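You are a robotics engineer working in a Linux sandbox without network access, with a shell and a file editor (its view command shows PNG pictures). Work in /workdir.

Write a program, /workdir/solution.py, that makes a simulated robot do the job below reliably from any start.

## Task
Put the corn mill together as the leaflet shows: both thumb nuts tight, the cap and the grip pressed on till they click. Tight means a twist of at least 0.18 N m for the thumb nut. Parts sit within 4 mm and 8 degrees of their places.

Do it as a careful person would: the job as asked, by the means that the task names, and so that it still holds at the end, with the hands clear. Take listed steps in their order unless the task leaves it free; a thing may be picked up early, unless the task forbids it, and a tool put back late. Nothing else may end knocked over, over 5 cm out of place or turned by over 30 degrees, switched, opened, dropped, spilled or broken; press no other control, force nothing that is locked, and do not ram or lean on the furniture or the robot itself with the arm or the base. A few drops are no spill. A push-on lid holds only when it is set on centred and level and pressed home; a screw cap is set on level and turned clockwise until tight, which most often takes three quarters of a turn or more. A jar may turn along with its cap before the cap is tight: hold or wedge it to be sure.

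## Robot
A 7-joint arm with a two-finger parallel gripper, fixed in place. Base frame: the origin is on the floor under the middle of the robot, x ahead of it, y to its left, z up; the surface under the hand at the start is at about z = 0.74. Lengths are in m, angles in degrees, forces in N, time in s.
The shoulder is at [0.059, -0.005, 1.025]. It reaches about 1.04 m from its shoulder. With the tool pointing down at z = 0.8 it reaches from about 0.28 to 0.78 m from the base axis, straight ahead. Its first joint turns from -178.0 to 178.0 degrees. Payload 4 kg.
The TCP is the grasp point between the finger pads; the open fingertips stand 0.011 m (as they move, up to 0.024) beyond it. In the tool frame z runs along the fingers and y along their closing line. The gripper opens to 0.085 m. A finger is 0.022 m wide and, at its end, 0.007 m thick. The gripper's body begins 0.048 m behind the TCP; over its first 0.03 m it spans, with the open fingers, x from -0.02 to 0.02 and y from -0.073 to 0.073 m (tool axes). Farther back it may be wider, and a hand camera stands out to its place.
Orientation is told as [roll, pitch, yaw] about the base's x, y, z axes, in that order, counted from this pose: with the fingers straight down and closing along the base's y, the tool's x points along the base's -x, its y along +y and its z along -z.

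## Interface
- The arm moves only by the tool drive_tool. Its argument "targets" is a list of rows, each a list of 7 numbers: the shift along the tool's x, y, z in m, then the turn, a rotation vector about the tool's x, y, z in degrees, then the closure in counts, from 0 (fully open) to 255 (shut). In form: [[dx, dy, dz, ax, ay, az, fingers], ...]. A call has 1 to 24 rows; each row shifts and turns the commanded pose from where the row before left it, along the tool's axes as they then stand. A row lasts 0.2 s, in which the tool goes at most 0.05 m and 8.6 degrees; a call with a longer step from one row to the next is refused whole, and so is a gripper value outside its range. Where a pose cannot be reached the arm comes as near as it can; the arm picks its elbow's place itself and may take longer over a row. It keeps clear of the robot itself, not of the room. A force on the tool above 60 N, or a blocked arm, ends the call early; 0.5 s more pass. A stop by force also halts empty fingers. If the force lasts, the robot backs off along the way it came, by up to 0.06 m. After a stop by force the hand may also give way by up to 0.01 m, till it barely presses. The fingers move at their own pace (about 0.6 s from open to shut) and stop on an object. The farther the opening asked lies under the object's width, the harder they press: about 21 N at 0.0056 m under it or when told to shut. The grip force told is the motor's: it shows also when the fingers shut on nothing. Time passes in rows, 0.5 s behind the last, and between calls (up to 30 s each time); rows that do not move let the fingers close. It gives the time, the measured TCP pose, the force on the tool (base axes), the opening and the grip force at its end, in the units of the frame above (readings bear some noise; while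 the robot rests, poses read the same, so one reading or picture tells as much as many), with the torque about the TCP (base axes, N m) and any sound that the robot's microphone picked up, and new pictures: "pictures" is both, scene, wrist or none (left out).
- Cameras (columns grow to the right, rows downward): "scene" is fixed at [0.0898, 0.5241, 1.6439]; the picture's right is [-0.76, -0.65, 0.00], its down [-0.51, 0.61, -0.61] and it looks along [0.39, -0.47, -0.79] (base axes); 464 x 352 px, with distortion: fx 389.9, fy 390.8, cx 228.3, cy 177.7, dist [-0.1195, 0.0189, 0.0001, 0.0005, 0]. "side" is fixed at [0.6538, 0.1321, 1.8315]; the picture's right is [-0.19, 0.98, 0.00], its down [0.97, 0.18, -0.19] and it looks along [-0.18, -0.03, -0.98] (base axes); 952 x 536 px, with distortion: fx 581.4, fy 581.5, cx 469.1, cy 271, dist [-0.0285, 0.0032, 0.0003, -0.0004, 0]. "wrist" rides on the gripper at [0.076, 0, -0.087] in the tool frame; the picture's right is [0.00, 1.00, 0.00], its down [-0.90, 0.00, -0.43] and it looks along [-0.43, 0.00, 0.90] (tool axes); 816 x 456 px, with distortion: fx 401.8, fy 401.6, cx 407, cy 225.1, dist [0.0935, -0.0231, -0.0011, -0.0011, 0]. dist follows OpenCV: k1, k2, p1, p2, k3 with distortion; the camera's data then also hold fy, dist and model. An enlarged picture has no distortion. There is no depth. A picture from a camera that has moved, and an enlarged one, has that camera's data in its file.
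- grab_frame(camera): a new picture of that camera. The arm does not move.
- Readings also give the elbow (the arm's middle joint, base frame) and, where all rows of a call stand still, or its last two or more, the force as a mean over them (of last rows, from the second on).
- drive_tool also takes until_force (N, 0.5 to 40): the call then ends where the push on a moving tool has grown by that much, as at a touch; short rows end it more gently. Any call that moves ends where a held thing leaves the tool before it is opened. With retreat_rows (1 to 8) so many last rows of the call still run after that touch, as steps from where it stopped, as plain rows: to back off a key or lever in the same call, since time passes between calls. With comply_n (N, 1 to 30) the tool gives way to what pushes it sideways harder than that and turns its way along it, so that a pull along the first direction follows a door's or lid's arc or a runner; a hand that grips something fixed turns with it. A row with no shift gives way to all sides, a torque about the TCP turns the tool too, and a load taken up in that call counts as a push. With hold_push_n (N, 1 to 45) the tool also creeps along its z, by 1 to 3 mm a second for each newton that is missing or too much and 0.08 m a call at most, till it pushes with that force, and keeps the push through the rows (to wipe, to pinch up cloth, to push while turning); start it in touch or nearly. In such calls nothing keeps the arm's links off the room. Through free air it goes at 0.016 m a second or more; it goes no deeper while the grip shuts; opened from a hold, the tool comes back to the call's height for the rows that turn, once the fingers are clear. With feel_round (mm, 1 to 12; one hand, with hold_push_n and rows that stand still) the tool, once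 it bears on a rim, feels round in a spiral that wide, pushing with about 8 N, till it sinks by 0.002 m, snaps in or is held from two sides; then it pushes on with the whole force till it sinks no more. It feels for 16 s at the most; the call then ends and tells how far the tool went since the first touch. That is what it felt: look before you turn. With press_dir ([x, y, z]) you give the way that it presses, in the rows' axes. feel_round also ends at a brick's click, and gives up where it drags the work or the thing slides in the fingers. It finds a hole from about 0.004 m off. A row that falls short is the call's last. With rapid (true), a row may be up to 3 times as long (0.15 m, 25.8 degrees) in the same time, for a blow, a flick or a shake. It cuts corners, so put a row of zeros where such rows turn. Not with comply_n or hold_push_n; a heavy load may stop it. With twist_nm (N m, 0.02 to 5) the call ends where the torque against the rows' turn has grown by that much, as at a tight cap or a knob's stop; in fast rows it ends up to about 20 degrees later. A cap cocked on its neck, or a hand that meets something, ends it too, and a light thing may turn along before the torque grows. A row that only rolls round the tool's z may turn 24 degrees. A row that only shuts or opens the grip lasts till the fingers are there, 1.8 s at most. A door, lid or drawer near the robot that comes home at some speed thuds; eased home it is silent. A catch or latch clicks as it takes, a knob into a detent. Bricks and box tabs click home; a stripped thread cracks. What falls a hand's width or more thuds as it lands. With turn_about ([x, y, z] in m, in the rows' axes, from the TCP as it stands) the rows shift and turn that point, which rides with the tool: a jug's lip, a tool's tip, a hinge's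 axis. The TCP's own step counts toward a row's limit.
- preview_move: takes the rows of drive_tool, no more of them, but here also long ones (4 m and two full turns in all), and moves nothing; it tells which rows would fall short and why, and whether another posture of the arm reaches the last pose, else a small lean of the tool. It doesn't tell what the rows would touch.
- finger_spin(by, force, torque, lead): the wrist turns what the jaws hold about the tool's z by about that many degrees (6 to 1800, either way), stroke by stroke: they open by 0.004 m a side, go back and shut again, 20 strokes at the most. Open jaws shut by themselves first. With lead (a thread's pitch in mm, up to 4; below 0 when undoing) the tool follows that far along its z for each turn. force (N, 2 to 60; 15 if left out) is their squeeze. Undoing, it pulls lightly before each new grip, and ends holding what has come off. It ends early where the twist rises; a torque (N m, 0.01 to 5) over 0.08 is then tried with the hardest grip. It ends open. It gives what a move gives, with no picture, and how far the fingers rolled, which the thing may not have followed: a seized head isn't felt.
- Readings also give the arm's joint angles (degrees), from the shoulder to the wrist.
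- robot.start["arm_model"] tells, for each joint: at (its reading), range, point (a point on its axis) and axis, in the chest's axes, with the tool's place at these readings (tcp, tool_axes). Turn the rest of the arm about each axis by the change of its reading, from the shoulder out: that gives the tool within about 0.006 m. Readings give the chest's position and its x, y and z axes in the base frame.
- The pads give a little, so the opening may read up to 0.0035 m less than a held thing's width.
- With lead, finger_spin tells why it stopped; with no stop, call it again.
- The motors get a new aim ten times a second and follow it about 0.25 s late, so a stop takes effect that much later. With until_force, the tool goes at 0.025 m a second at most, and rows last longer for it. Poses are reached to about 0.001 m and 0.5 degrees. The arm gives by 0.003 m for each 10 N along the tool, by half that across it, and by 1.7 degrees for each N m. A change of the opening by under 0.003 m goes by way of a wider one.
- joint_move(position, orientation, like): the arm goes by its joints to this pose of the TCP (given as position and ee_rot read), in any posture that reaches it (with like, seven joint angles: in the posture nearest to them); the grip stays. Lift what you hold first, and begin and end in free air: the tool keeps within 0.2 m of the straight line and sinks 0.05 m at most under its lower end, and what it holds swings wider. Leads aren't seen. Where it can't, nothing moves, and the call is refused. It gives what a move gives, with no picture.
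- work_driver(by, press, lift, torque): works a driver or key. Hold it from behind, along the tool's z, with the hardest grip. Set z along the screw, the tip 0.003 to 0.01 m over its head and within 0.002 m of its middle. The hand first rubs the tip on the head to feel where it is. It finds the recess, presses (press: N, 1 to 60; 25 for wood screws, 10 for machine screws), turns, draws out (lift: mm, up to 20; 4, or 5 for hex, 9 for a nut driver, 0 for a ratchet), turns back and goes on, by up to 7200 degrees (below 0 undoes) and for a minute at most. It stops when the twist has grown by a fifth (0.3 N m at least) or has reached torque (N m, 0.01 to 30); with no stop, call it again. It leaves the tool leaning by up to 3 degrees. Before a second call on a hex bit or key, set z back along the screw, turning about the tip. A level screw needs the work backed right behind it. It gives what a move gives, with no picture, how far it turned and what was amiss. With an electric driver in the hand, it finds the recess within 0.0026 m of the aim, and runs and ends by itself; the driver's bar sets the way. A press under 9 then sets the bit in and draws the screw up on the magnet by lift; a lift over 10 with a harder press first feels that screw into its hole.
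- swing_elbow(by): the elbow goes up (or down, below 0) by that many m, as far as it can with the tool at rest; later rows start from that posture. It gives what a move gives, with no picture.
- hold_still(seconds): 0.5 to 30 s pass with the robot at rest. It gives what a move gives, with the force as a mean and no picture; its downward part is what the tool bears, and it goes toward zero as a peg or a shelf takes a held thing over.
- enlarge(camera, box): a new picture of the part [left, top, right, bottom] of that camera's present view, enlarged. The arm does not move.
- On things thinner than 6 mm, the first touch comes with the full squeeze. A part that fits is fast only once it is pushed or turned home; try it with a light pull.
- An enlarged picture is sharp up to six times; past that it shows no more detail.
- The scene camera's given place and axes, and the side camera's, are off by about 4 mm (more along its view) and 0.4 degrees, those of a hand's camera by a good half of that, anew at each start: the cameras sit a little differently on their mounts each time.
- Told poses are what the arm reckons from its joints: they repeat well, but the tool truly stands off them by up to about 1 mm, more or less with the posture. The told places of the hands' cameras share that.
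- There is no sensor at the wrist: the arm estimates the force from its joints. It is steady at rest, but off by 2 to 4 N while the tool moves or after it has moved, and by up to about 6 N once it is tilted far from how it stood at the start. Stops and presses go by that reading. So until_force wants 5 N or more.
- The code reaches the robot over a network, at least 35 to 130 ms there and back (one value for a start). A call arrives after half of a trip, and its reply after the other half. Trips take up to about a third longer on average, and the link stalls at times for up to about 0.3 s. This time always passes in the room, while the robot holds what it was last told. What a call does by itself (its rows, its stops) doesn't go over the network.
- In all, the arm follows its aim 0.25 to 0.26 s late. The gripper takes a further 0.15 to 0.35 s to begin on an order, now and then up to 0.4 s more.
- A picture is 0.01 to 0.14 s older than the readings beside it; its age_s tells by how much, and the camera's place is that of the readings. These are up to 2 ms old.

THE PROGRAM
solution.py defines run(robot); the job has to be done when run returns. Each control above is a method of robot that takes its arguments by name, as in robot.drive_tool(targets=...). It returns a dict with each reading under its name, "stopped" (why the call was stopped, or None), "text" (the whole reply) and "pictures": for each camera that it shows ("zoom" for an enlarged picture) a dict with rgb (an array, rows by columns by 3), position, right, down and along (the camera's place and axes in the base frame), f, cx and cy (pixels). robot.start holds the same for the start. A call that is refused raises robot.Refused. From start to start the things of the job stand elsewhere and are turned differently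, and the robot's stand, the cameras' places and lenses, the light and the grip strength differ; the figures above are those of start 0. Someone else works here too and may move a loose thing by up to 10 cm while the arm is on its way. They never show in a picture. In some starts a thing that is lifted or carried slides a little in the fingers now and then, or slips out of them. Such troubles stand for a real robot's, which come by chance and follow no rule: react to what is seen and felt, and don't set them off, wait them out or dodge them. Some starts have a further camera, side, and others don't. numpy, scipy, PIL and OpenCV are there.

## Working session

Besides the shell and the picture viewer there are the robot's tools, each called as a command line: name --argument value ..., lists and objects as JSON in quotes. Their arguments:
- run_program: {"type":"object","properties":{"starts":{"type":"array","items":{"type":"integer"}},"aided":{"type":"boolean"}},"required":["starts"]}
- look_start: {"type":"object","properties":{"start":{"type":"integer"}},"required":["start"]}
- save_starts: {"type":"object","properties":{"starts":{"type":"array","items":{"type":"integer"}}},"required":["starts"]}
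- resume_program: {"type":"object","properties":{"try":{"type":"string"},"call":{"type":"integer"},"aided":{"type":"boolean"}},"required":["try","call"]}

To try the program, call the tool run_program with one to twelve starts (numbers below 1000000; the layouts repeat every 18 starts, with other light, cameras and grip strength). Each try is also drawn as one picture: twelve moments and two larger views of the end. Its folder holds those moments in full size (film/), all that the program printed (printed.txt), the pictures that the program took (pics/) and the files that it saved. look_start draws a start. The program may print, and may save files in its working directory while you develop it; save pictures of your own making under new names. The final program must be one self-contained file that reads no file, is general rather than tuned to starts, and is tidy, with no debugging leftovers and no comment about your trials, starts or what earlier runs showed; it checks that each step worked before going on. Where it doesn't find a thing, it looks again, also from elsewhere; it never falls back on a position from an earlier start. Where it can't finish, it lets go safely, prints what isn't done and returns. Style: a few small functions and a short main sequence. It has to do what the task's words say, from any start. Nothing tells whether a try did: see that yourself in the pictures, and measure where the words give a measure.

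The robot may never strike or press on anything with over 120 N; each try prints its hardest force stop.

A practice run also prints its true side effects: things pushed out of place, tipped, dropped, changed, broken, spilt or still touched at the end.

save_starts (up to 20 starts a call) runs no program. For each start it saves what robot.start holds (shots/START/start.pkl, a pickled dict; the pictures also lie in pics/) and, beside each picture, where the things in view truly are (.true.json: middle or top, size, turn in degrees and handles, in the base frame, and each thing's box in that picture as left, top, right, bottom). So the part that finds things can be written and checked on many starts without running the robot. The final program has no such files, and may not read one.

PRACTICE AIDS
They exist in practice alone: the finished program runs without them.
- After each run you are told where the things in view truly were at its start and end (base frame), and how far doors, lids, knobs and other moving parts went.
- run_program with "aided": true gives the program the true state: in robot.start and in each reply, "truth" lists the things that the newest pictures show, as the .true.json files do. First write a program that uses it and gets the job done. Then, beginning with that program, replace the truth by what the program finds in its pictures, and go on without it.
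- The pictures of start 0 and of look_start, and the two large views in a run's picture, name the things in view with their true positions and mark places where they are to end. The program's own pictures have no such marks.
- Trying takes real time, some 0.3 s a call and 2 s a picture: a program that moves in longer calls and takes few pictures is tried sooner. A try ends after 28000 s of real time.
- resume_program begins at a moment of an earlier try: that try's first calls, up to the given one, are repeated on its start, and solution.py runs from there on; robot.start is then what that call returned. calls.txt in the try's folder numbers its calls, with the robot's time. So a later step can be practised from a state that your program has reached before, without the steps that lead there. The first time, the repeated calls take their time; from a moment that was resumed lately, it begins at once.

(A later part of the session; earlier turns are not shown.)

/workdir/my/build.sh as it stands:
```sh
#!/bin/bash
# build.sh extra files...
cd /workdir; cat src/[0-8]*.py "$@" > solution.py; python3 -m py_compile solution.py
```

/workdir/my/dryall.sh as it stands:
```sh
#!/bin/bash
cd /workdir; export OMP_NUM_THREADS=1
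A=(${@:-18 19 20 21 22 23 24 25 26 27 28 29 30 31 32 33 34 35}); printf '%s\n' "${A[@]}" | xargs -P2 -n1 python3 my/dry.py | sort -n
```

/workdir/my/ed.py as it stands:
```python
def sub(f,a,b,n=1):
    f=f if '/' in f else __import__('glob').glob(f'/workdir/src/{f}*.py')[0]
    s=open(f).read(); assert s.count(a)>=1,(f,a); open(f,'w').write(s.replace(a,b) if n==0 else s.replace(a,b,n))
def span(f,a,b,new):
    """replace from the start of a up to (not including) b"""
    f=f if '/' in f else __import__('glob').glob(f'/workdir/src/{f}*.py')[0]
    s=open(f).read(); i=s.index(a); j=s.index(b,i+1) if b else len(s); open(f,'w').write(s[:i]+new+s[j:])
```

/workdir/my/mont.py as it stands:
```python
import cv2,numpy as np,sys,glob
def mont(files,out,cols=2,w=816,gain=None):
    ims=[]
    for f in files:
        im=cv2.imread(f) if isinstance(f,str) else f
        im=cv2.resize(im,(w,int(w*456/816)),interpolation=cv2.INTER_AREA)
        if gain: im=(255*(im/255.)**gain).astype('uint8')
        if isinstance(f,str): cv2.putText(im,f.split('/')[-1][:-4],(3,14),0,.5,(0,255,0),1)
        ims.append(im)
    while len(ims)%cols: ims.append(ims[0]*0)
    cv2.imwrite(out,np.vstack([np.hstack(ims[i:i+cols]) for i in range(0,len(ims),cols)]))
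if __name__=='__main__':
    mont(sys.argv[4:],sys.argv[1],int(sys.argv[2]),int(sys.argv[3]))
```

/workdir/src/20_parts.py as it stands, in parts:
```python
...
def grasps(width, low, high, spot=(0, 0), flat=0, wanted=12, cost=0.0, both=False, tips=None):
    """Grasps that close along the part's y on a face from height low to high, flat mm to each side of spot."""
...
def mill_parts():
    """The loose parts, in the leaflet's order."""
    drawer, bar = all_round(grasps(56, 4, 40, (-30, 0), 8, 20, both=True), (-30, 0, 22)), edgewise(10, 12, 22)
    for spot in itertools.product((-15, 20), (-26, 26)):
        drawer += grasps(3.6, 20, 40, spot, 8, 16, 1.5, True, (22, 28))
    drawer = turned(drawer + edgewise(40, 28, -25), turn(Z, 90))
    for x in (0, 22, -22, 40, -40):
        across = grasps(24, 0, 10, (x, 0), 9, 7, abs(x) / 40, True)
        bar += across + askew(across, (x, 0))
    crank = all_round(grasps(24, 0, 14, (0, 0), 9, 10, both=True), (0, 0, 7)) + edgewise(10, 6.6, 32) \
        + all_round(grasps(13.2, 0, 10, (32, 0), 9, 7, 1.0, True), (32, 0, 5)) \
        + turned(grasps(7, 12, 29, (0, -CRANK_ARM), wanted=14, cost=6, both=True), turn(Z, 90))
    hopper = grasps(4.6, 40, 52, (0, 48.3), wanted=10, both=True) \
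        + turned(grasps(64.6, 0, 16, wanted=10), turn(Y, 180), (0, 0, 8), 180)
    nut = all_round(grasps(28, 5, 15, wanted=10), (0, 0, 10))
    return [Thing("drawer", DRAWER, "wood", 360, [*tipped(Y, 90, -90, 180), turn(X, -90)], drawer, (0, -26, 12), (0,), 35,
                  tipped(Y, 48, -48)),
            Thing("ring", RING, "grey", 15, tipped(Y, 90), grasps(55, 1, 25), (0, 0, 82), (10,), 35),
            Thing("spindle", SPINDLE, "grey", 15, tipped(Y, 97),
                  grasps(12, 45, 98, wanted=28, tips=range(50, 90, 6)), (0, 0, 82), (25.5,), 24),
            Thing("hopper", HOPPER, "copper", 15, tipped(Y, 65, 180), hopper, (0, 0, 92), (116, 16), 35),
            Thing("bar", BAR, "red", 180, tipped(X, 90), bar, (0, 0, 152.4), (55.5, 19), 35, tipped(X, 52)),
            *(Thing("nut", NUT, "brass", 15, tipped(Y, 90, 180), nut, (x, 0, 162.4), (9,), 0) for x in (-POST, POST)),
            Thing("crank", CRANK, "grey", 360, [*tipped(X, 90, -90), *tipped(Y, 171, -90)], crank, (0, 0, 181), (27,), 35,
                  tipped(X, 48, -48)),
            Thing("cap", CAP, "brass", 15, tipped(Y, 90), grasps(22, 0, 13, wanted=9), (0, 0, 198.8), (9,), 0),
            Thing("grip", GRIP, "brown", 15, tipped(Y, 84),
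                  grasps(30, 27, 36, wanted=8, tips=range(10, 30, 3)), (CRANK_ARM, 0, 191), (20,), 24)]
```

run_program --starts '[90,92,93,96,98,99,100,102,103,104,105,106]'

```text
start 90: the program ran to its end; ended at 1178 s after 568 calls; force stops 0; side effects: none; picture: runs/024_start90/film.png
truly, at the start (base frame, m): mill body middle [0.636, 0.107, 0.825], turned -87.0 degrees; meal drawer middle [0.467, 0.183, 0.76], turned 64.0 degrees; burr ring middle [0.44, 0.31, 0.753], turned -177.0 degrees; burr spindle middle [0.571, 0.467, 0.815], turned 133.0 degrees; copper hopper middle [0.623, 0.334, 0.778], turned -174.0 degrees; bridge bar middle [0.705, -0.16, 0.757], turned -90.0 degrees; mill crank middle [0.595, -0.202, 0.767], turned 149.0 degrees; thumb nut middle [0.54, -0.025, 0.75], turned 114.0 degrees; thumb nut middle [0.471, -0.203, 0.747], turned -70.0 degrees; spindle cap middle [0.722, -0.051, 0.761], turned 91.0 degrees; crank grip middle [0.386, -0.117, 0.754], turned -72.0 degrees; crank board middle [0.615, -0.16, 0.746], turned -90.0 degrees; checked napkin middle [0.69, -0.402, 0.758], its own corners [[0.743, -0.369, 0.741], [0.776, -0.425, 0.763], [0.693, -0.465, 0.741], [0.596, -0.306, 0.741]], 24% lying open
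truly, at the end (base frame, m): mill body middle [0.636, 0.107, 0.825], turned -87.0 degrees; meal drawer middle [0.611, 0.107, 0.774], turned -87.0 degrees; burr ring middle [0.636, 0.107, 0.835], turned -155.0 degrees; burr spindle middle [0.635, 0.107, 0.885], turned 2.0 degrees; copper hopper middle [0.637, 0.107, 0.858], turned -180.0 degrees; bridge bar middle [0.635, 0.107, 0.897], turned 93.0 degrees; mill crank middle [0.637, 0.059, 0.934], turned -88.0 degrees; thumb nut middle [0.639, 0.039, 0.909], turned -111.0 degrees; thumb nut middle [0.632, 0.175, 0.909], turned -12.0 degrees; spindle cap middle [0.635, 0.107, 0.948], turned 169.0 degrees; crank grip middle [0.639, 0.011, 0.947], turned -132.0 degrees; crank board middle [0.615, -0.16, 0.746], turned -90.0 degrees; mill leaflet middle [0.878, 0.053, 0.873], turned -89.0 degrees
[155] TROUBLE the arm was stopped: stopped in row 14: the held thing left the tool; the commande
[281] TROUBLE the arm was stopped: stopped in row 15: the held thing left the tool; the commande
The mill is put together.

start 92: the program ran to its end; ended at 1160 s after 570 calls; force stops 0; side effects: none; picture: runs/024_start92/film.png
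truly, at the start (base frame, m): mill body middle [0.67, 0.01, 0.825], turned 81.0 degrees; meal drawer middle [0.581, 0.375, 0.772], turned 24.0 degrees; burr ring middle [0.448, 0.066, 0.753], turned -70.0 degrees; burr spindle middle [0.677, 0.226, 0.815], turned 116.0 degrees; copper hopper middle [0.708, 0.431, 0.774], turned 50.0 degrees; bridge bar middle [0.629, -0.136, 0.754], turned -170.0 degrees; mill crank middle [0.495, -0.092, 0.755], turned -61.0 degrees; thumb nut middle [0.46, -0.235, 0.747], turned 107.0 degrees; thumb nut middle [0.518, -0.212, 0.759], turned -122.0 degrees; spindle cap middle [0.637, -0.326, 0.761], turned 138.0 degrees; crank grip middle [0.651, -0.379, 0.773], turned -54.0 degrees; hopper board middle [0.631, 0.275, 0.746], turned -82.0 degrees
truly, at the end (base frame, m): mill body middle [0.575, 0.009, 0.825], turned 82.0 degrees; meal drawer middle [0.6, 0.005, 0.774], turned 82.0 degrees; burr ring middle [0.575, 0.009, 0.835], turned -43.0 degrees; burr spindle middle [0.575, 0.007, 0.885], turned 82.0 degrees; copper hopper middle [0.574, 0.009, 0.858], turned -101.0 degrees; bridge bar middle [0.575, 0.008, 0.897], turned -98.0 degrees; mill crank middle [0.582, 0.055, 0.934], turned 82.0 degrees; thumb nut middle [0.585, 0.076, 0.909], turned -37.0 degrees; thumb nut middle [0.566, -0.059, 0.909], turned -56.0 degrees; spindle cap middle [0.575, 0.007, 0.948], turned 56.0 degrees; crank grip middle [0.588, 0.103, 0.947], turned 118.0 degrees; mill leaflet middle [0.885, -0.01, 0.873], turned -90.0 degrees; hopper board middle [0.631, 0.275, 0.746], turned -82.0 degrees
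[174] TROUBLE the arm was stopped: stopped in row 8: the held thing left the tool; the commanded
The mill is put together.

start 93: the program ran to its end; ended at 1164 s after 554 calls; force stops 0; side effects: none; picture: runs/024_start93/film.png
truly, at the start (base frame, m): mill body middle [0.551, -0.426, 0.825], turned -133.0 degrees; meal drawer middle [0.646, -0.331, 0.772], turned 43.0 degrees; burr ring middle [0.599, -0.19, 0.765], turned -93.0 degrees; burr spindle middle [0.708, -0.154, 0.815], turned -14.0 degrees; copper hopper middle [0.801, -0.254, 0.778], turned 111.0 degrees; bridge bar middle [0.221, -0.613, 0.757], turned 52.0 degrees; mill crank middle [0.456, -0.552, 0.767], turned 145.0 degrees; thumb nut middle [0.451, -0.279, 0.747], turned 60.0 degrees; thumb nut middle [0.286, -0.686, 0.759], turned 9.0 degrees; spindle cap middle [0.27, -0.409, 0.751], turned -130.0 degrees; crank grip middle [0.366, -0.414, 0.761], turned -146.0 degrees; crank board middle [0.345, -0.586, 0.746], turned -133.0 degrees
truly, at the end (base frame, m): mill body middle [0.551, -0.426, 0.825], turned -133.0 degrees; meal drawer middle [0.532, -0.41, 0.774], turned -133.0 degrees; burr ring middle [0.551, -0.426, 0.835], turned 82.0 degrees; burr spindle middle [0.551, -0.427, 0.885], turned 137.0 degrees; copper hopper middle [0.551, -0.426, 0.858], turned 67.0 degrees; bridge bar middle [0.551, -0.427, 0.897], turned 47.0 degrees; mill crank middle [0.518, -0.462, 0.934], turned -133.0 degrees; thumb nut middle [0.597, -0.376, 0.909], turned -101.0 degrees; thumb nut middle [0.505, -0.476, 0.909], turned 158.0 degrees; spindle cap middle [0.551, -0.427, 0.948], turned 126.0 degrees; crank grip middle [0.485, -0.497, 0.947], turned -108.0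 degrees; mill leaflet middle [0.709, -0.602, 0.873], turned -132.0 degrees; hopper board middle [0.691, -0.218, 0.746], turned -129.0 degrees; crank board middle [0.345, -0.586, 0.746], turned -133.0 degrees
[132] TROUBLE the nut is not where it was
The mill is put together.

start 96: the program ran to its end; ended at 1074 s after 507 calls; force stops 0; side effects: none; picture: runs/024_start96/film.png
truly, at the start (base frame, m): mill body middle [0.643, 0.055, 0.825], turned 17.0 degrees; meal drawer middle [0.643, 0.236, 0.772], turned -87.0 degrees; burr ring middle [0.554, 0.352, 0.765], turned -81.0 degrees; burr spindle middle [0.458, 0.204, 0.803], turned 61.0 degrees; copper hopper middle [0.74, 0.428, 0.773], turned -5.0 degrees; bridge bar middle [0.662, -0.289, 0.757], turned 155.0 degrees; mill crank middle [0.467, -0.294, 0.762], turned -64.0 degrees; thumb nut middle [0.75, -0.093, 0.752], turned -93.0 degrees; thumb nut middle [0.468, -0.099, 0.747], turned -109.0 degrees; spindle cap middle [0.569, -0.207, 0.761], turned 151.0 degrees; crank grip middle [0.603, -0.152, 0.773], turned -135.0 degrees
truly, at the end (base frame, m): mill body middle [0.607, 0.052, 0.825], turned 17.0 degrees; meal drawer middle [0.614, 0.028, 0.774], turned 17.0 degrees; burr ring middle [0.607, 0.052, 0.835], turned -117.0 degrees; burr spindle middle [0.607, 0.052, 0.885], turned 16.0 degrees; copper hopper middle [0.607, 0.052, 0.858], turned -118.0 degrees; bridge bar middle [0.607, 0.052, 0.897], turned -163.0 degrees; mill crank middle [0.653, 0.066, 0.934], turned 17.0 degrees; thumb nut middle [0.672, 0.072, 0.909], turned -43.0 degrees; thumb nut middle [0.542, 0.033, 0.909], turned -112.0 degrees; spindle cap middle [0.607, 0.052, 0.948], turned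 47.0 degrees; crank grip middle [0.699, 0.079, 0.947], turned 1.0 degrees; hopper board middle [0.604, 0.314, 0.746], turned -87.0 degrees; mill leaflet middle [0.89, 0.026, 0.873], turned -93.0 degrees
The mill is put together.

start 98: the program ran to its end; ended at 1320 s after 632 calls; force stops 0; side effects: none; picture: runs/024_start98/film.png
truly, at the start (base frame, m): mill body middle [0.418, -0.371, 0.825], turned -120.0 degrees; meal drawer middle [0.665, -0.34, 0.772], turned 146.0 degrees; burr ring middle [0.526, -0.55, 0.753], turned -137.0 degrees; burr spindle middle [0.571, -0.09, 0.75], turned -93.0 degrees; copper hopper middle [0.725, -0.193, 0.778], turned 67.0 degrees; bridge bar middle [0.359, -0.766, 0.756], turned 146.0 degrees; mill crank middle [0.38, -0.6, 0.767], turned -114.0 degrees; thumb nut middle [0.445, -0.738, 0.747], turned -5.0 degrees; thumb nut middle [0.274, -0.582, 0.759], turned -14.0 degrees; spindle cap middle [0.493, -0.598, 0.749], turned 79.0 degrees; crank grip middle [0.199, -0.52, 0.761], turned 161.0 degrees
truly, at the end (base frame, m): mill body middle [0.418, -0.371, 0.825], turned -120.0 degrees; meal drawer middle [0.397, -0.358, 0.774], turned -120.0 degrees; burr ring middle [0.418, -0.372, 0.835], turned -175.0 degrees; burr spindle middle [0.419, -0.371, 0.885], turned -120.0 degrees; copper hopper middle [0.419, -0.371, 0.858], turned 17.0 degrees; bridge bar middle [0.419, -0.371, 0.897], turned 60.0 degrees; mill crank middle [0.395, -0.413, 0.934], turned -120.0 degrees; thumb nut middle [0.384, -0.43, 0.909], turned 56.0 degrees; thumb nut middle [0.452, -0.312, 0.909], turned 151.0 degrees; spindle cap middle [0.419, -0.371, 0.948], turned 96.0 degrees; crank grip middle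 [0.371, -0.455, 0.947], turned -138.0 degrees; crank board middle [0.322, -0.619, 0.746], turned -135.0 degrees
[241] TROUBLE the drawer does not go into its opening
[368] TWISTED [102.5, -29.5, 146.0, 108.8, 21.9, 48.1, 2.1]
The mill is put together.

start 99: the program ran to its end; ended at 1244 s after 569 calls; force stops 0; side effects: none; picture: runs/024_start99/film.png
truly, at the start (base frame, m): mill body middle [0.61, -0.019, 0.825], turned -90.0 degrees; meal drawer middle [0.687, 0.219, 0.772], turned -138.0 degrees; burr ring middle [0.445, 0.07, 0.753], turned 103.0 degrees; burr spindle middle [0.407, 0.15, 0.75], turned -73.0 degrees; copper hopper middle [0.654, 0.425, 0.778], turned 122.0 degrees; bridge bar middle [0.677, -0.242, 0.757], turned 102.0 degrees; mill crank middle [0.601, -0.197, 0.767], turned -113.0 degrees; thumb nut middle [0.466, -0.179, 0.747], turned 50.0 degrees; thumb nut middle [0.601, -0.373, 0.759], turned -9.0 degrees; spindle cap middle [0.744, -0.108, 0.749], turned -67.0 degrees; crank grip middle [0.464, -0.279, 0.761], turned -52.0 degrees; crank board middle [0.615, -0.26, 0.746], turned -90.0 degrees
truly, at the end (base frame, m): mill body middle [0.61, -0.019, 0.825], turned -90.0 degrees; meal drawer middle [0.585, -0.02, 0.774], turned -91.0 degrees; burr ring middle [0.611, -0.019, 0.835], turned 170.0 degrees; burr spindle middle [0.611, -0.02, 0.885], turned 89.0 degrees; copper hopper middle [0.611, -0.018, 0.858], turned 41.0 degrees; bridge bar middle [0.611, -0.02, 0.897], turned -90.0 degrees; mill crank middle [0.61, -0.068, 0.934], turned -91.0 degrees; thumb nut middle [0.611, 0.049, 0.909], turned -70.0 degrees; thumb nut middle [0.61, -0.087, 0.909], turned -83.0 degrees; spindle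 cap middle [0.611, -0.02, 0.948], turned -9.0 degrees; crank grip middle [0.609, -0.116, 0.947], turned 27.0 degrees; mill leaflet middle [0.89, 0.012, 0.873], turned -88.0 degrees; crank board middle [0.615, -0.26, 0.746], turned -90.0 degrees
[150] TROUBLE the ring is not where it was
[387] TROUBLE the arm was stopped: stopped in row 20: the held thing left the tool; the commande
The mill is put together.

start 100: the program ran to its end; ended at 1467 s after 723 calls; force stops 0; side effects: none; picture: runs/024_start100/film.png
truly, at the start (base frame, m): mill body middle [0.443, -0.083, 0.825], turned 173.0 degrees; meal drawer middle [0.712, 0.025, 0.768], turned 25.0 degrees; burr ring middle [0.451, 0.15, 0.753], turned -94.0 degrees; burr spindle middle [0.527, 0.225, 0.815], turned -54.0 degrees; copper hopper middle [0.705, 0.28, 0.778], turned 20.0 degrees; bridge bar middle [0.616, -0.371, 0.757], turned 54.0 degrees; mill crank middle [0.609, -0.075, 0.755], turned -82.0 degrees; thumb nut middle [0.747, -0.375, 0.75], turned -23.0 degrees; thumb nut middle [0.753, -0.301, 0.75], turned -96.0 degrees; spindle cap middle [0.537, -0.468, 0.761], turned -111.0 degrees; crank grip middle [0.451, -0.44, 0.754], turned 89.0 degrees; crank board middle [0.613, -0.364, 0.746], turned -95.0 degrees
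truly, at the end (base frame, m): mill body middle [0.443, -0.083, 0.825], turned 172.0 degrees; meal drawer middle [0.446, -0.059, 0.774], turned 172.0 degrees; burr ring middle [0.444, -0.083, 0.835], turned -17.0 degrees; burr spindle middle [0.445, -0.083, 0.885], turned -8.0 degrees; copper hopper middle [0.444, -0.082, 0.858], turned -53.0 degrees; bridge bar middle [0.444, -0.083, 0.897], turned -8.0 degrees; mill crank middle [0.397, -0.077, 0.934], turned 173.0 degrees; thumb nut middle [0.376, -0.074, 0.909], turned 154.0 degrees; thumb nut middle [0.51, -0.092, 0.909], turned 72.0 degrees; spindle cap middle [0.445, -0.083, 0.948], turned -89.0 degrees; crank grip middle [0.349, -0.07, 0.947], turned 7.0 degrees
[196] TROUBLE the arm was stopped: stopped in row 16: the held thing left the tool; the commande
[524] TROUBLE the arm was stopped: stopped in row 8: the held thing left the tool; the commanded
[579] TROUBLE the fingers did not shut on the nut as they should
[877] TROUBLE the arm was stopped: stopped in row 7: the held thing left the tool; the commanded
[1326] TROUBLE the arm was stopped: stopped in row 2: the held thing left the tool; the commanded
The mill is put together.

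start 102: the program ran to its end; ended at 1040 s after 460 calls; force stops 0; side effects: none; picture: runs/024_start102/film.png
truly, at the start (base frame, m): mill body middle [0.548, 0.101, 0.825], turned -145.0 degrees; meal drawer middle [0.444, 0.384, 0.76], turned -171.0 degrees; burr ring middle [0.721, 0.145, 0.753], turned -67.0 degrees; burr spindle middle [0.55, 0.471, 0.815], turned -154.0 degrees; copper hopper middle [0.653, 0.347, 0.778], turned 104.0 degrees; bridge bar middle [0.735, -0.093, 0.757], turned -94.0 degrees; mill crank middle [0.642, -0.213, 0.767], turned -77.0 degrees; thumb nut middle [0.46, -0.205, 0.747], turned 119.0 degrees; thumb nut middle [0.475, -0.053, 0.747], turned -121.0 degrees; spindle cap middle [0.522, -0.325, 0.749], turned 118.0 degrees; crank grip middle [0.457, -0.101, 0.761], turned 10.0 degrees; hopper board middle [0.615, 0.379, 0.746], turned -91.0 degrees
truly, at the end (base frame, m): mill body middle [0.548, 0.101, 0.825], turned -145.0 degrees; meal drawer middle [0.533, 0.121, 0.774], turned -145.0 degrees; burr ring middle [0.548, 0.102, 0.835], turned 80.0 degrees; burr spindle middle [0.547, 0.102, 0.885], turned -55.0 degrees; copper hopper middle [0.547, 0.102, 0.858], turned -79.0 degrees; bridge bar middle [0.547, 0.102, 0.897], turned -145.0 degrees; mill crank middle [0.508, 0.075, 0.934], turned -145.0 degrees; thumb nut middle [0.493, 0.062, 0.909], turned 125.0 degrees; thumb nut middle [0.603, 0.141, 0.909], turned -160.0 degrees; spindle cap middle [0.547, 0.102, 0.948], turned -57.0 degrees; crank grip middle [0.468, 0.047, 0.947], turned 34.0 degrees
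The mill is put together.

start 103: the program ran to its end; ended at 1140 s after 537 calls; force stops 0; side effects: none; picture: runs/024_start103/film.png
truly, at the start (base frame, m): mill body middle [0.649, 0.111, 0.825], turned 100.0 degrees; meal drawer middle [0.613, 0.276, 0.772], turned -93.0 degrees; burr ring middle [0.412, 0.233, 0.753], turned -143.0 degrees; burr spindle middle [0.465, 0.372, 0.815], turned -171.0 degrees; copper hopper middle [0.635, 0.491, 0.776], turned -143.0 degrees; bridge bar middle [0.705, -0.16, 0.757], turned -90.0 degrees; mill crank middle [0.451, 0.06, 0.755], turned 106.0 degrees; thumb nut middle [0.6, -0.025, 0.75], turned -124.0 degrees; thumb nut middle [0.438, -0.113, 0.747], turned 117.0 degrees; spindle cap middle [0.76, -0.213, 0.749], turned 172.0 degrees; crank grip middle [0.641, -0.214, 0.773], turned -17.0 degrees; hopper board middle [0.582, 0.358, 0.746], turned -93.0 degrees
truly, at the end (base frame, m): mill body middle [0.57, 0.092, 0.825], turned 107.0 degrees; meal drawer middle [0.594, 0.099, 0.774], turned 107.0 degrees; burr ring middle [0.571, 0.091, 0.835], turned 123.0 degrees; burr spindle middle [0.571, 0.091, 0.885], turned -163.0 degrees; copper hopper middle [0.571, 0.091, 0.858], turned -96.0 degrees; bridge bar middle [0.571, 0.092, 0.897], turned -72.0 degrees; mill crank middle [0.556, 0.137, 0.934], turned 107.0 degrees; thumb nut middle [0.55, 0.156, 0.909], turned -129.0 degrees; thumb nut middle [0.591, 0.027, 0.909], turned -60.0 degrees; spindle cap middle [0.571, 0.091, 0.948], turned -67.0 degrees; crank grip middle [0.542, 0.183, 0.947], turned -134.0 degrees; hopper board middle [0.582, 0.358, 0.746], turned -93.0 degrees
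The mill is put together.

start 104: the program ran to its end; ended at 1145 s after 495 calls; force stops 0; side effects: none; picture: runs/024_start104/film.png
truly, at the start (base frame, m): mill body middle [0.692, 0.023, 0.825], turned -88.0 degrees; meal drawer middle [0.744, 0.236, 0.772], turned 128.0 degrees; burr ring middle [0.48, 0.237, 0.753], turned -48.0 degrees; burr spindle middle [0.545, 0.143, 0.803], turned 170.0 degrees; copper hopper middle [0.771, 0.408, 0.772], turned 138.0 degrees; bridge bar middle [0.73, -0.205, 0.757], turned -137.0 degrees; mill crank middle [0.536, -0.076, 0.755], turned 13.0 degrees; thumb nut middle [0.522, -0.003, 0.747], turned 84.0 degrees; thumb nut middle [0.623, -0.287, 0.759], turned 39.0 degrees; spindle cap middle [0.502, -0.192, 0.749], turned -4.0 degrees; crank grip middle [0.701, -0.1, 0.773], turned 80.0 degrees; hopper board middle [0.632, 0.312, 0.746], turned -78.0 degrees
truly, at the end (base frame, m): mill body middle [0.692, 0.023, 0.825], turned -88.0 degrees; meal drawer middle [0.667, 0.022, 0.774], turned -88.0 degrees; burr ring middle [0.692, 0.023, 0.835], turned 1.0 degrees; burr spindle middle [0.692, 0.023, 0.885], turned 2.0 degrees; copper hopper middle [0.691, 0.022, 0.858], turned 91.0 degrees; bridge bar middle [0.692, 0.023, 0.897], turned -88.0 degrees; mill crank middle [0.694, -0.025, 0.934], turned -88.0 degrees; thumb nut middle [0.689, 0.091, 0.909], turned 100.0 degrees; thumb nut middle [0.694, -0.045, 0.909], turned -65.0 degrees; spindle cap middle [0.692, 0.023, 0.948], turned -123.0 degrees; crank grip middle [0.695, -0.073, 0.947], turned -93.0 degrees; crank board middle [0.665, -0.21, 0.746], turned -90.0 degrees; mill leaflet middle [0.923, 0.008, 0.873],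 turned -89.0 degrees
[396] TROUBLE the fingers did not shut on the bar as they should
The mill is put together.

start 105: the program ran to its end; ended at 1295 s after 640 calls; force stops 0; side effects: none; picture: runs/024_start105/film.png
truly, at the start (base frame, m): mill body middle [0.577, -0.435, 0.825], turned -113.0 degrees; meal drawer middle [0.654, -0.09, 0.772], turned -141.0 degrees; burr ring middle [0.567, -0.145, 0.76], turned -1.0 degrees; burr spindle middle [0.433, -0.297, 0.803], turned 43.0 degrees; copper hopper middle [0.846, -0.17, 0.778], turned 110.0 degrees; bridge bar middle [0.405, -0.739, 0.754], turned 180.0 degrees; mill crank middle [0.299, -0.502, 0.767], turned 124.0 degrees; thumb nut middle [0.287, -0.414, 0.747], turned 61.0 degrees; thumb nut middle [0.372, -0.474, 0.759], turned 77.0 degrees; spindle cap middle [0.155, -0.539, 0.751], turned 46.0 degrees; crank grip middle [0.213, -0.511, 0.761], turned 35.0 degrees; hopper board middle [0.71, -0.196, 0.746], turned -127.0 degrees
truly, at the end (base frame, m): mill body middle [0.527, -0.394, 0.825], turned -114.0 degrees; meal drawer middle [0.504, -0.384, 0.774], turned -114.0 degrees; burr ring middle [0.527, -0.394, 0.835], turned -79.0 degrees; burr spindle middle [0.527, -0.393, 0.885], turned -114.0 degrees; copper hopper middle [0.526, -0.394, 0.858], turned -83.0 degrees; bridge bar middle [0.526, -0.394, 0.897], turned -114.0 degrees; mill crank middle [0.508, -0.438, 0.934], turned -113.0 degrees; thumb nut middle [0.555, -0.332, 0.909], turned -99.0 degrees; thumb nut middle [0.499, -0.456, 0.909], turned -82.0 degrees; spindle cap middle [0.527, -0.393, 0.948], turned -166.0 degrees; crank grip middle [0.49, -0.482, 0.947], turned -161.0 degrees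; crank board middle [0.356, -0.589, 0.746], turned -136.0 degrees; mill leaflet middle [0.724, -0.597, 0.873], turned -135.0 degrees
[380] TROUBLE the arm was stopped: stopped in row 19: the held thing left the tool; the commande
[547] TROUBLE the arm was stopped: stopped in row 10: the held thing left the tool; the commande
The mill is put together.

start 106: the program ran to its end; ended at 1268 s after 631 calls; force stops 0; side effects: none; picture: runs/024_start106/film.png
truly, at the start (base frame, m): mill body middle [0.625, -0.025, 0.825], turned -92.0 degrees; meal drawer middle [0.431, 0.194, 0.76], turned -3.0 degrees; burr ring middle [0.509, 0.263, 0.765], turned 100.0 degrees; burr spindle middle [0.605, 0.381, 0.815], turned 137.0 degrees; copper hopper middle [0.637, 0.296, 0.778], turned -171.0 degrees; bridge bar middle [0.391, -0.213, 0.745], turned 36.0 degrees; mill crank middle [0.745, -0.012, 0.755], turned 83.0 degrees; thumb nut middle [0.704, -0.277, 0.759], turned -51.0 degrees; thumb nut middle [0.508, 0.019, 0.747], turned 65.0 degrees; spindle cap middle [0.584, -0.361, 0.761], turned 161.0 degrees; crank grip middle [0.762, -0.296, 0.761], turned -56.0 degrees; hopper board middle [0.586, 0.276, 0.746], turned -81.0 degrees; mill leaflet middle [0.888, -0.008, 0.873], turned -89.0 degrees; crank board middle [0.62, -0.263, 0.746], turned -91.0 degrees
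truly, at the end (base frame, m): mill body middle [0.625, -0.025, 0.825], turned -92.0 degrees; meal drawer middle [0.6, -0.023, 0.774], turned -92.0 degrees; burr ring middle [0.625, -0.024, 0.835], turned 127.0 degrees; burr spindle middle [0.625, -0.025, 0.885], turned -93.0 degrees; copper hopper middle [0.625, -0.023, 0.858], turned -70.0 degrees; bridge bar middle [0.625, -0.026, 0.897], turned 88.0 degrees; mill crank middle [0.622, -0.073, 0.934], turned -93.0 degrees; thumb nut middle [0.628, 0.043, 0.909], turned -74.0 degrees; thumb nut middle [0.622, -0.093, 0.909], turned -48.0 degrees; spindle cap middle [0.625, -0.025, 0.948], turned -6.0 degrees; crank grip middle [0.62, -0.122, 0.947], turned -127.0 degrees; mill leaflet middle [0.888, -0.008, 0.873], turned -89.0 degrees; crank board middle [0.621, -0.263, 0.746], turned -91.0 degrees
[247] TROUBLE the drawer does not go into its opening
[457] TROUBLE the fingers did not shut on the hopper as they should
The mill is put together.
```

```bash
cd /workdir; cp -r src my/src_024; for s in 98 106; do echo "--- $s"; grep -n "" runs/024_start$s/log.txt | sed -n '/== drawer/,/== ring/p' | grep -v inspect | cut -c1-150; done; echo; grep -B4 -A6 "did not shut" runs/024_start10[046]/log.txt | cut -d/ -f2- | cut -c1-170
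```

```text
--- 98
1:[9] == drawer cpu 1 q [15.7, -0.8, -18.6, 90.7, -0.6, 57.2, 0.9]
2:[60] mill 0.64 at [ 0.4189 -0.3712  0.7396] 60.2 [0, np.float64(0.66)]
13:[148] room: tow 0 blocking []
14:[170] pick cap cost 7.8 lean -45 seen 0.68/0.79 [-0.   0.3 -0. ]
15:[191]  hold 0.84 0.84 w 22.1 [-0.8 -0.1  0.1] [ 0.  -0.3 -0. ]
16:[199]  down [-0.5 -0.5  0.7]
17:[203]  put 0.88 [0.4 0.2 0. ]
18:[203] room: tow 0 blocking []
19:[214] pick drawer cost 4.8 lean -12 seen 0.55/0.45 [-1.3  0.7 -0. ]
20:[232]  hold 0.65 0.65 w 3.9 [ 0.4 -0.2  1.4] [ 0.1 -0.5  0.1]
21:[240]  in [ -0.6 -22.9  -0.3]
22:[241] TROUBLE the drawer does not go into its opening
23:[251]  hold 0.69 0.69 w 3.9 [ 0.6 -0.1  0.2] [-0.1 -2.4 -0.1]
24:[260]  down [0.1 0.1 0.1]
25:[264]  put 0.79 [ 0.1 -0.  -0. ]
26:[304] mill 0.66 at [ 0.419  -0.3712  0.7395] -119.8 [np.float64(0.7), 0]
27:[304] room: tow 0 blocking []
28:[319] pick drawer cost 0.2 lean 0 seen 0.73/0.45 [-0.1 -0.   0.4]
29:[335]  hold 0.54 0.54 w 55.9 [-0.6 -0.   0. ] [0.  0.3 0.1]
30:[350]  in [-1.1 -0.5 -0.2]
31:[365]  pushed -1.1
32:[368] == ring cpu 70 q [102.5, -29.5, 146.0, 108.8, 21.9, 48.1, 2.1]
--- 106
1:[10] == drawer cpu 1 q [20.1, -0.7, -14.3, 90.5, -0.6, 57.5, 0.8]
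2:[50] mill 0.64 at [ 0.6256 -0.0252  0.7397] 87.8 [0, np.float64(0.67)]
13:[144] room: tow 0 blocking ['nut']
14:[151] pick nut cost 0.1 lean 0 seen 0.89/0.85 [ 0.2  0.2 -0. ]
15:[169]  hold 0.91 0.91 w 27.2 [-0.2 -0.   0.2] [-0.1  0.5  0. ]
16:[177]  down [-0.1 -0.4 -0.2]
17:[181]  put 0.92 [-0.5 -0.4 -0. ]
18:[181] room: tow 0 blocking []
19:[193] pick crank cost 6.4 lean 12 seen 0.74/0.71 [-0.2  0.1  0.2]
20:[209]  hold 0.80 0.80 w 8.0 [-0.1  0.1  0.4] [0.2 1.1 0.3]
21:[218]  down [-0.8  0.1  0.8]
22:[221]  put 0.72 [-1.1 -0.7  0. ]
23:[221] room: tow 0 blocking []
24:[227] pick drawer cost 0.2 lean 0 seen 0.57/0.51 [-0.4 -0.8  0.3]
25:[242]  hold 0.58 0.58 w 55.9 [0.3 0.4 0.9] [ 0.2 -0.3 -0. ]
26:[246]  in [ -1.1 -65.3  13.5]
27:[247] TROUBLE the drawer does not go into its opening
28:[291] mill 0.63 at [ 0.6257 -0.0253  0.7397] -92.2 [np.float64(0.92), 0]
30:[305] room: tow 0 blocking []
31:[314] pick drawer cost 1.0 lean 12 seen 0.64/0.61 [-0.9 -0.1 -0. ]
32:[326]  hold 0.55 0.56 w 55.9 [-0.3  0.3 -0. ] [ 0.   1.2 -0.1]
33:[337]  in [-0.4  1.1 -0.4]
34:[352]  pushed -0.9
35:[354] == ring cpu 58 q [-3.3, 30.7, -0.7, 99.1, 0.4, 50.1, 0.2]

024_start100/log.txt-[524] TROUBLE the arm was stopped: stopped in row 8: the held thing left the tool; the commanded pose is now the measured one
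024_start100/log.txt-[559] inspect nut: nut 0.85 at [ 0.476 -0.292  0.74 ] tilt 0
024_start100/log.txt-[565] pick nut cost 0.4 lean 0 seen 0.84/0.85 [-0.2  0.3  0. ]
024_start100/log.txt-[579]  width 0.0
024_start100/log.txt:[579] TROUBLE the fingers did not shut on the nut as they should
024_start100/log.txt-[611] inspect nut: nut 0.87 at [ 0.449 -0.2    0.74 ] tilt 0
024_start100/log.txt-[618] pick nut cost 0.4 lean 0 seen 0.85/0.87 [-0.2  0.4  0. ]
024_start100/log.txt-[638]  hold 0.89 0.89 w 28.0 [-0.5  0.1 -0. ] [0.  0.1 0. ]
024_start100/log.txt-[638]  base 0.79 [-0.   0.5  0.1]
024_start100/log.txt-[647]  down [-0.6  0.2  6. ]
024_start100/log.txt-[670]  spin 360.0 
--
024_start104/log.txt-[381]  confirm 0.91 [-0.7  1.1 -0.3] 0.1
024_start104/log.txt-[381] == bar cpu 64 q [31.9, 30.2, 23.0, 97.1, 26.0, 38.3, -75.6]
024_start104/log.txt-[386] pick bar cost 0.7 lean 0 seen 0.94/0.86 [ 0.4 -0.3 -0.1]
024_start104/log.txt-[396]  width 0.0
024_start104/log.txt:[396] TROUBLE the fingers did not shut on the bar as they should
024_start104/log.txt-[431] inspect bar: bar 0.88 at [ 0.679 -0.168  0.752] tilt 0
024_start104/log.txt-[438] pick bar cost 0.6 lean 0 seen 0.95/0.88 [ 0.1 -0.2 -0. ]
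024_start104/log.txt-[454]  hold 0.86 0.86 w 24.1 [-0.7 -0.   0.1] [-0.   0.3 -0.1]
024_start104/log.txt-[454]  base 0.78 [-0. -1.  0.]
024_start104/log.txt-[463]  down [-0.1  0.7 35.2]
024_start104/log.txt-[467]  pin 0.87 [0.17 1.09 0.  ] left [ 0.13  0.51 -0.8 ]
--
024_start106/log.txt-[434]  confirm 0.59 [-0.1  0.3 -0. ] 0.1
024_start106/log.txt-[434] == hopper cpu 64 q [-15.5, 40.2, -26.1, 64.3, 16.6, 78.5, 79.4]
024_start106/log.txt-[440] pick hopper cost 1.1 lean 24 seen 0.83/0.87 [-0.  -0.7 -0.6]
024_start106/log.txt-[457]  width 0.0
024_start106/log.txt:[457] TROUBLE the fingers did not shut on the hopper as they should
024_start106/log.txt-[492] inspect hopper: hopper 0.89 at [0.57  0.313 0.752] tilt 0
024_start106/log.txt-[499] pick hopper cost 1.1 lean 24 seen 0.90/0.89 [-0.5  0.1 -0.4]
024_start106/log.txt-[513]  hold 0.83 0.83 w 5.3 [ 2.2 -0.4 -1.4] [-1.6 -0.4  0.5]
024_start106/log.txt-[513]  base 0.72 [ 0.2  1.3 -0. ]
024_start106/log.txt-[530]  down [-0.   0.7  0.4]
024_start106/log.txt-[534]  confirm 0.84 [ 0.2  0.5 -0.2] 0.2
```

View /workdir/runs/024_start100/film.png

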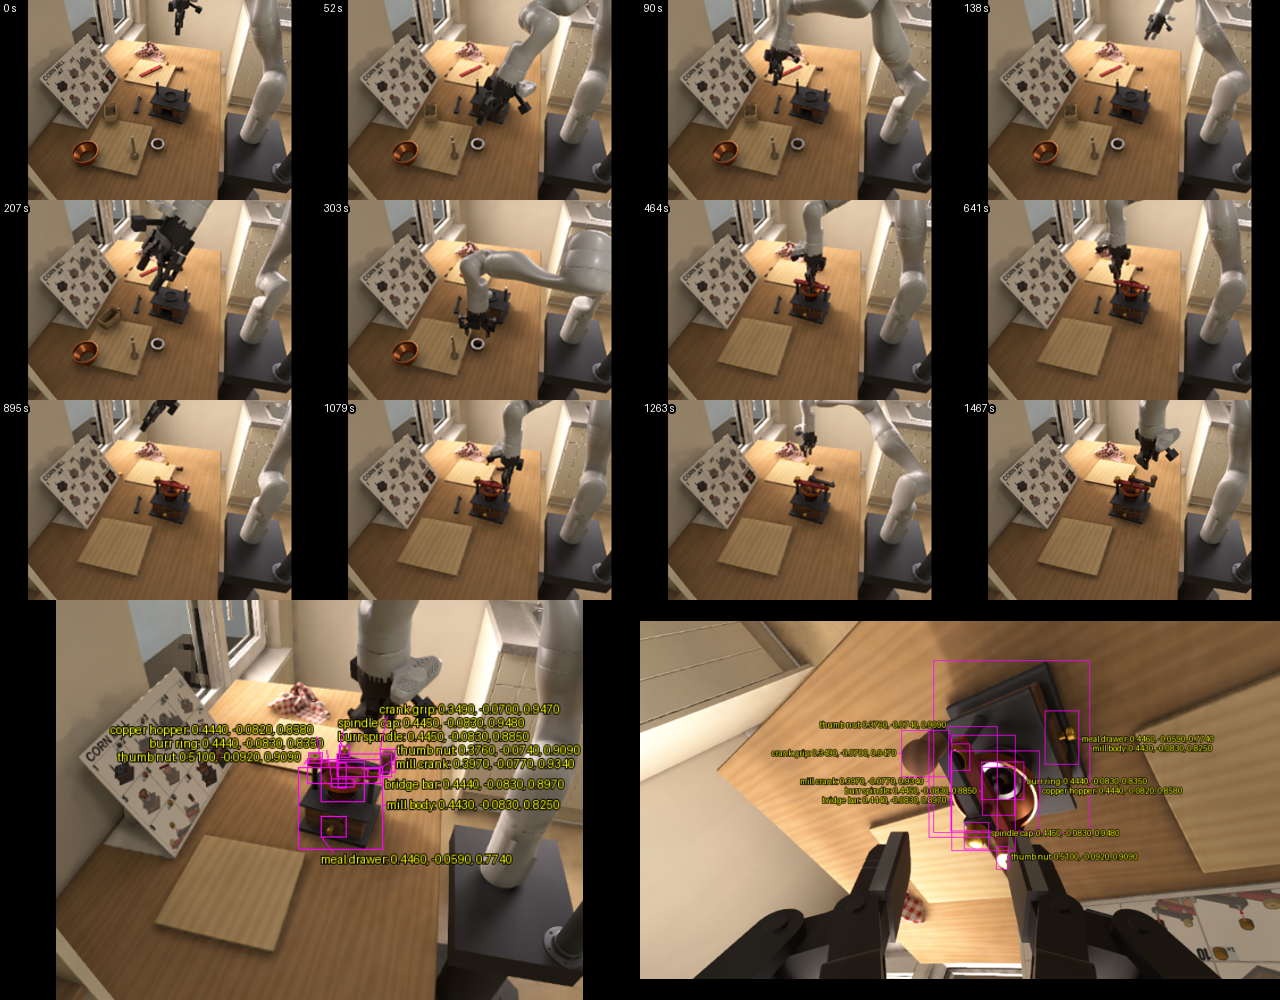

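```bash
cd /workdir && sed -n '3,12p;28,30p' runs/024_start106/log.txt | cut -c1-120; python3 my/zt.py 3 520 024_start106:242,221-227,262-275 | tail -2; sed -n 1,30p my/zt.py
```

```text
[55] inspect crank: crank 0.71 at [ 0.739 -0.059  0.74 ] tilt 0
[61] inspect nut: nut 0.88 at [ 0.704 -0.277  0.752] tilt 0
[69] inspect grip: grip 0.77 at [ 0.762 -0.297  0.74 ] tilt 0
[74] inspect cap: cap 0.88 at [ 0.584 -0.362  0.752] tilt 0
[81] inspect bar: bar 0.88 at [ 0.391 -0.214  0.74 ] tilt 0
[89] inspect nut: nut 0.85 at [0.508 0.019 0.74 ] tilt 0
[105] inspect drawer: drawer 0.51 at [0.432 0.194 0.74 ] tilt 0
[122] inspect ring: ring 0.79 at [0.509 0.262 0.752] tilt 0
[135] inspect hopper: hopper 0.87 at [0.638 0.296 0.752] tilt 0
[144] inspect spindle: spindle 0.52 at [0.606 0.381 0.752] tilt 0
[291] mill 0.63 at [ 0.6257 -0.0253  0.7397] -92.2 [np.float64(0.92), 0]
[305] inspect drawer: drawer 0.61 at [ 0.496 -0.045  0.745] tilt 9
[305] room: tow 0 blocking []
['182_zoom.png', '165_zoom.png', '201_zoom.png', '203_zoom.png', '205_zoom.png']
# zt.py cols width run:t,t,t ...  montage of the zoom pictures nearest to the robot's times (t0-t1 = range)
import sys,glob,os,re
sys.path.insert(0,'/workdir/my')
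from mont import mont
def pics(r):
    l=sorted(glob.glob(f'/workdir/runs/{r}/pics/*_zoom.png'),key=lambda f:int(os.path.basename(f).split('_')[0]))
    ts=[float(x.split()[1]) for x in open(f'/workdir/runs/{r}/calls.txt') if 'enlarge' in x]
    return list(zip(ts[len(ts)-len(l):],l))
if __name__=='__main__':
    fs=[]
    for a in sys.argv[3:]:
        r,i=a.split(':'); l=pics(r)
        for k in i.split(','):
            if '-' in k: a,b=map(float,k.split('-')); fs+=[f for t,f in l if a<=t<=b]
            else: fs.append(min(l,key=lambda c:abs(c[0]-float(k)))[1])
    if os.path.exists('/workdir/my/m.png'): os.remove('/workdir/my/m.png')
    mont(fs,'/workdir/my/m.png',int(sys.argv[1]),int(sys.argv[2])); print([os.path.basename(f) for f in fs])
```

View /workdir/my/m.png

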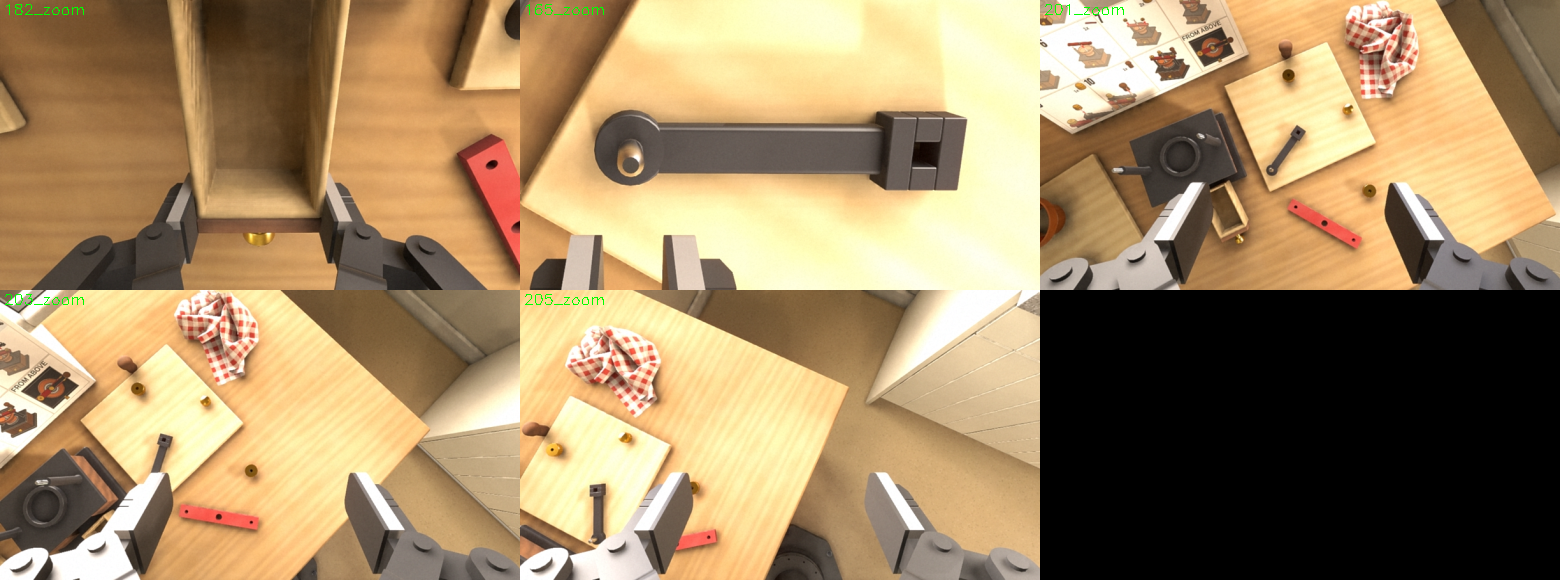

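```bash
cd /workdir && awk '$2>240 && $2<254' runs/024_start106/calls.txt | cut -c1-260
```

```text
155 242.4 s drive_tool
156 242.5 s enlarge
157 244.0 s drive_tool
158 244.9 s drive_tool
159 246.0 s drive_tool
160 246.9 s drive_tool
161 249.1 s drive_tool
162 250.3 s drive_tool
163 252.3 s drive_tool
164 253.2 s drive_tool
```

```bash
cd /workdir && python3 - <<'E'
import sys; sys.path.insert(0,'my')
from ed import *
sub('20',"drawer += grasps(3.6, 20, 40, spot, 8, 16, 1.5, True, (22, 28))","drawer += grasps(3.6, 20, 40, spot, 8, 16, 6, True, (22, 28))")
E
my/dryall.sh 26 21 22 25 28 | cut -c1-200; my/build.sh my/devtail.py my/devdrop.py
```

```text
3 ['nut'] nut(0.1)* drawer(3.0,w56)* drawer(0.2,w56) ring(0.9) spindle(0.3) hopper(1.1,L-24,t24>24) bar(0.7) nut(1.0,L12,t12>12)* nut(0.4) nut(0.4) crank(0.7,L12,w24,t12>12) cap(8.6,L60,t30>60)* cap(0
4 ['nut'] nut(0.1)* drawer(2.2,L-12,w56,t4>12) ring(0.9) spindle(1.7,L24,t24>24) hopper(0.8,L-24,t7>24) bar(0.4,L-12,t12>12) nut(0.4) nut(0.4) crank(0.4,w24) cap(0.2) grip(0.1) 15s
7 ['spindle', 'crank'] spindle(0.3)* ['crank'] crank(0.4,w24,t11>0)* drawer(0.8,L-12,w56,t4>12) ring(0.9) spindle(0.3) hopper(1.1,L24,t24>24) bar(0.1) nut(0.4) nut(1.1,L12,t12>12)* nut(0.4) crank(0.1,
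8 ring(0.4,L-12,t12>12)* cap(7.3,L-45,t45>45)* drawer(0.3,w56) ring(0.9) spindle(4.5,L-90,t7>7)* spindle(7.3,L-45,t52>45)* spindle(0.3) hopper(1.1,L-24,t24>24) bar(2.9,L-24,t16>24) nut(0.4) nut(2.6,L2
10 drawer(0.3,w56,t9>0) ring(0.9) spindle(0.3) hopper(1.1,L24,t24>24) bar(0.7) nut(4.8,L45,t14>45)* nut(0.4) nut(5.0,L-45,t15>45)* nut(0.4) crank(0.1,w24) cap(0.5) grip(4.0,L-45,t41>45)* grip(0.1) 14s
```

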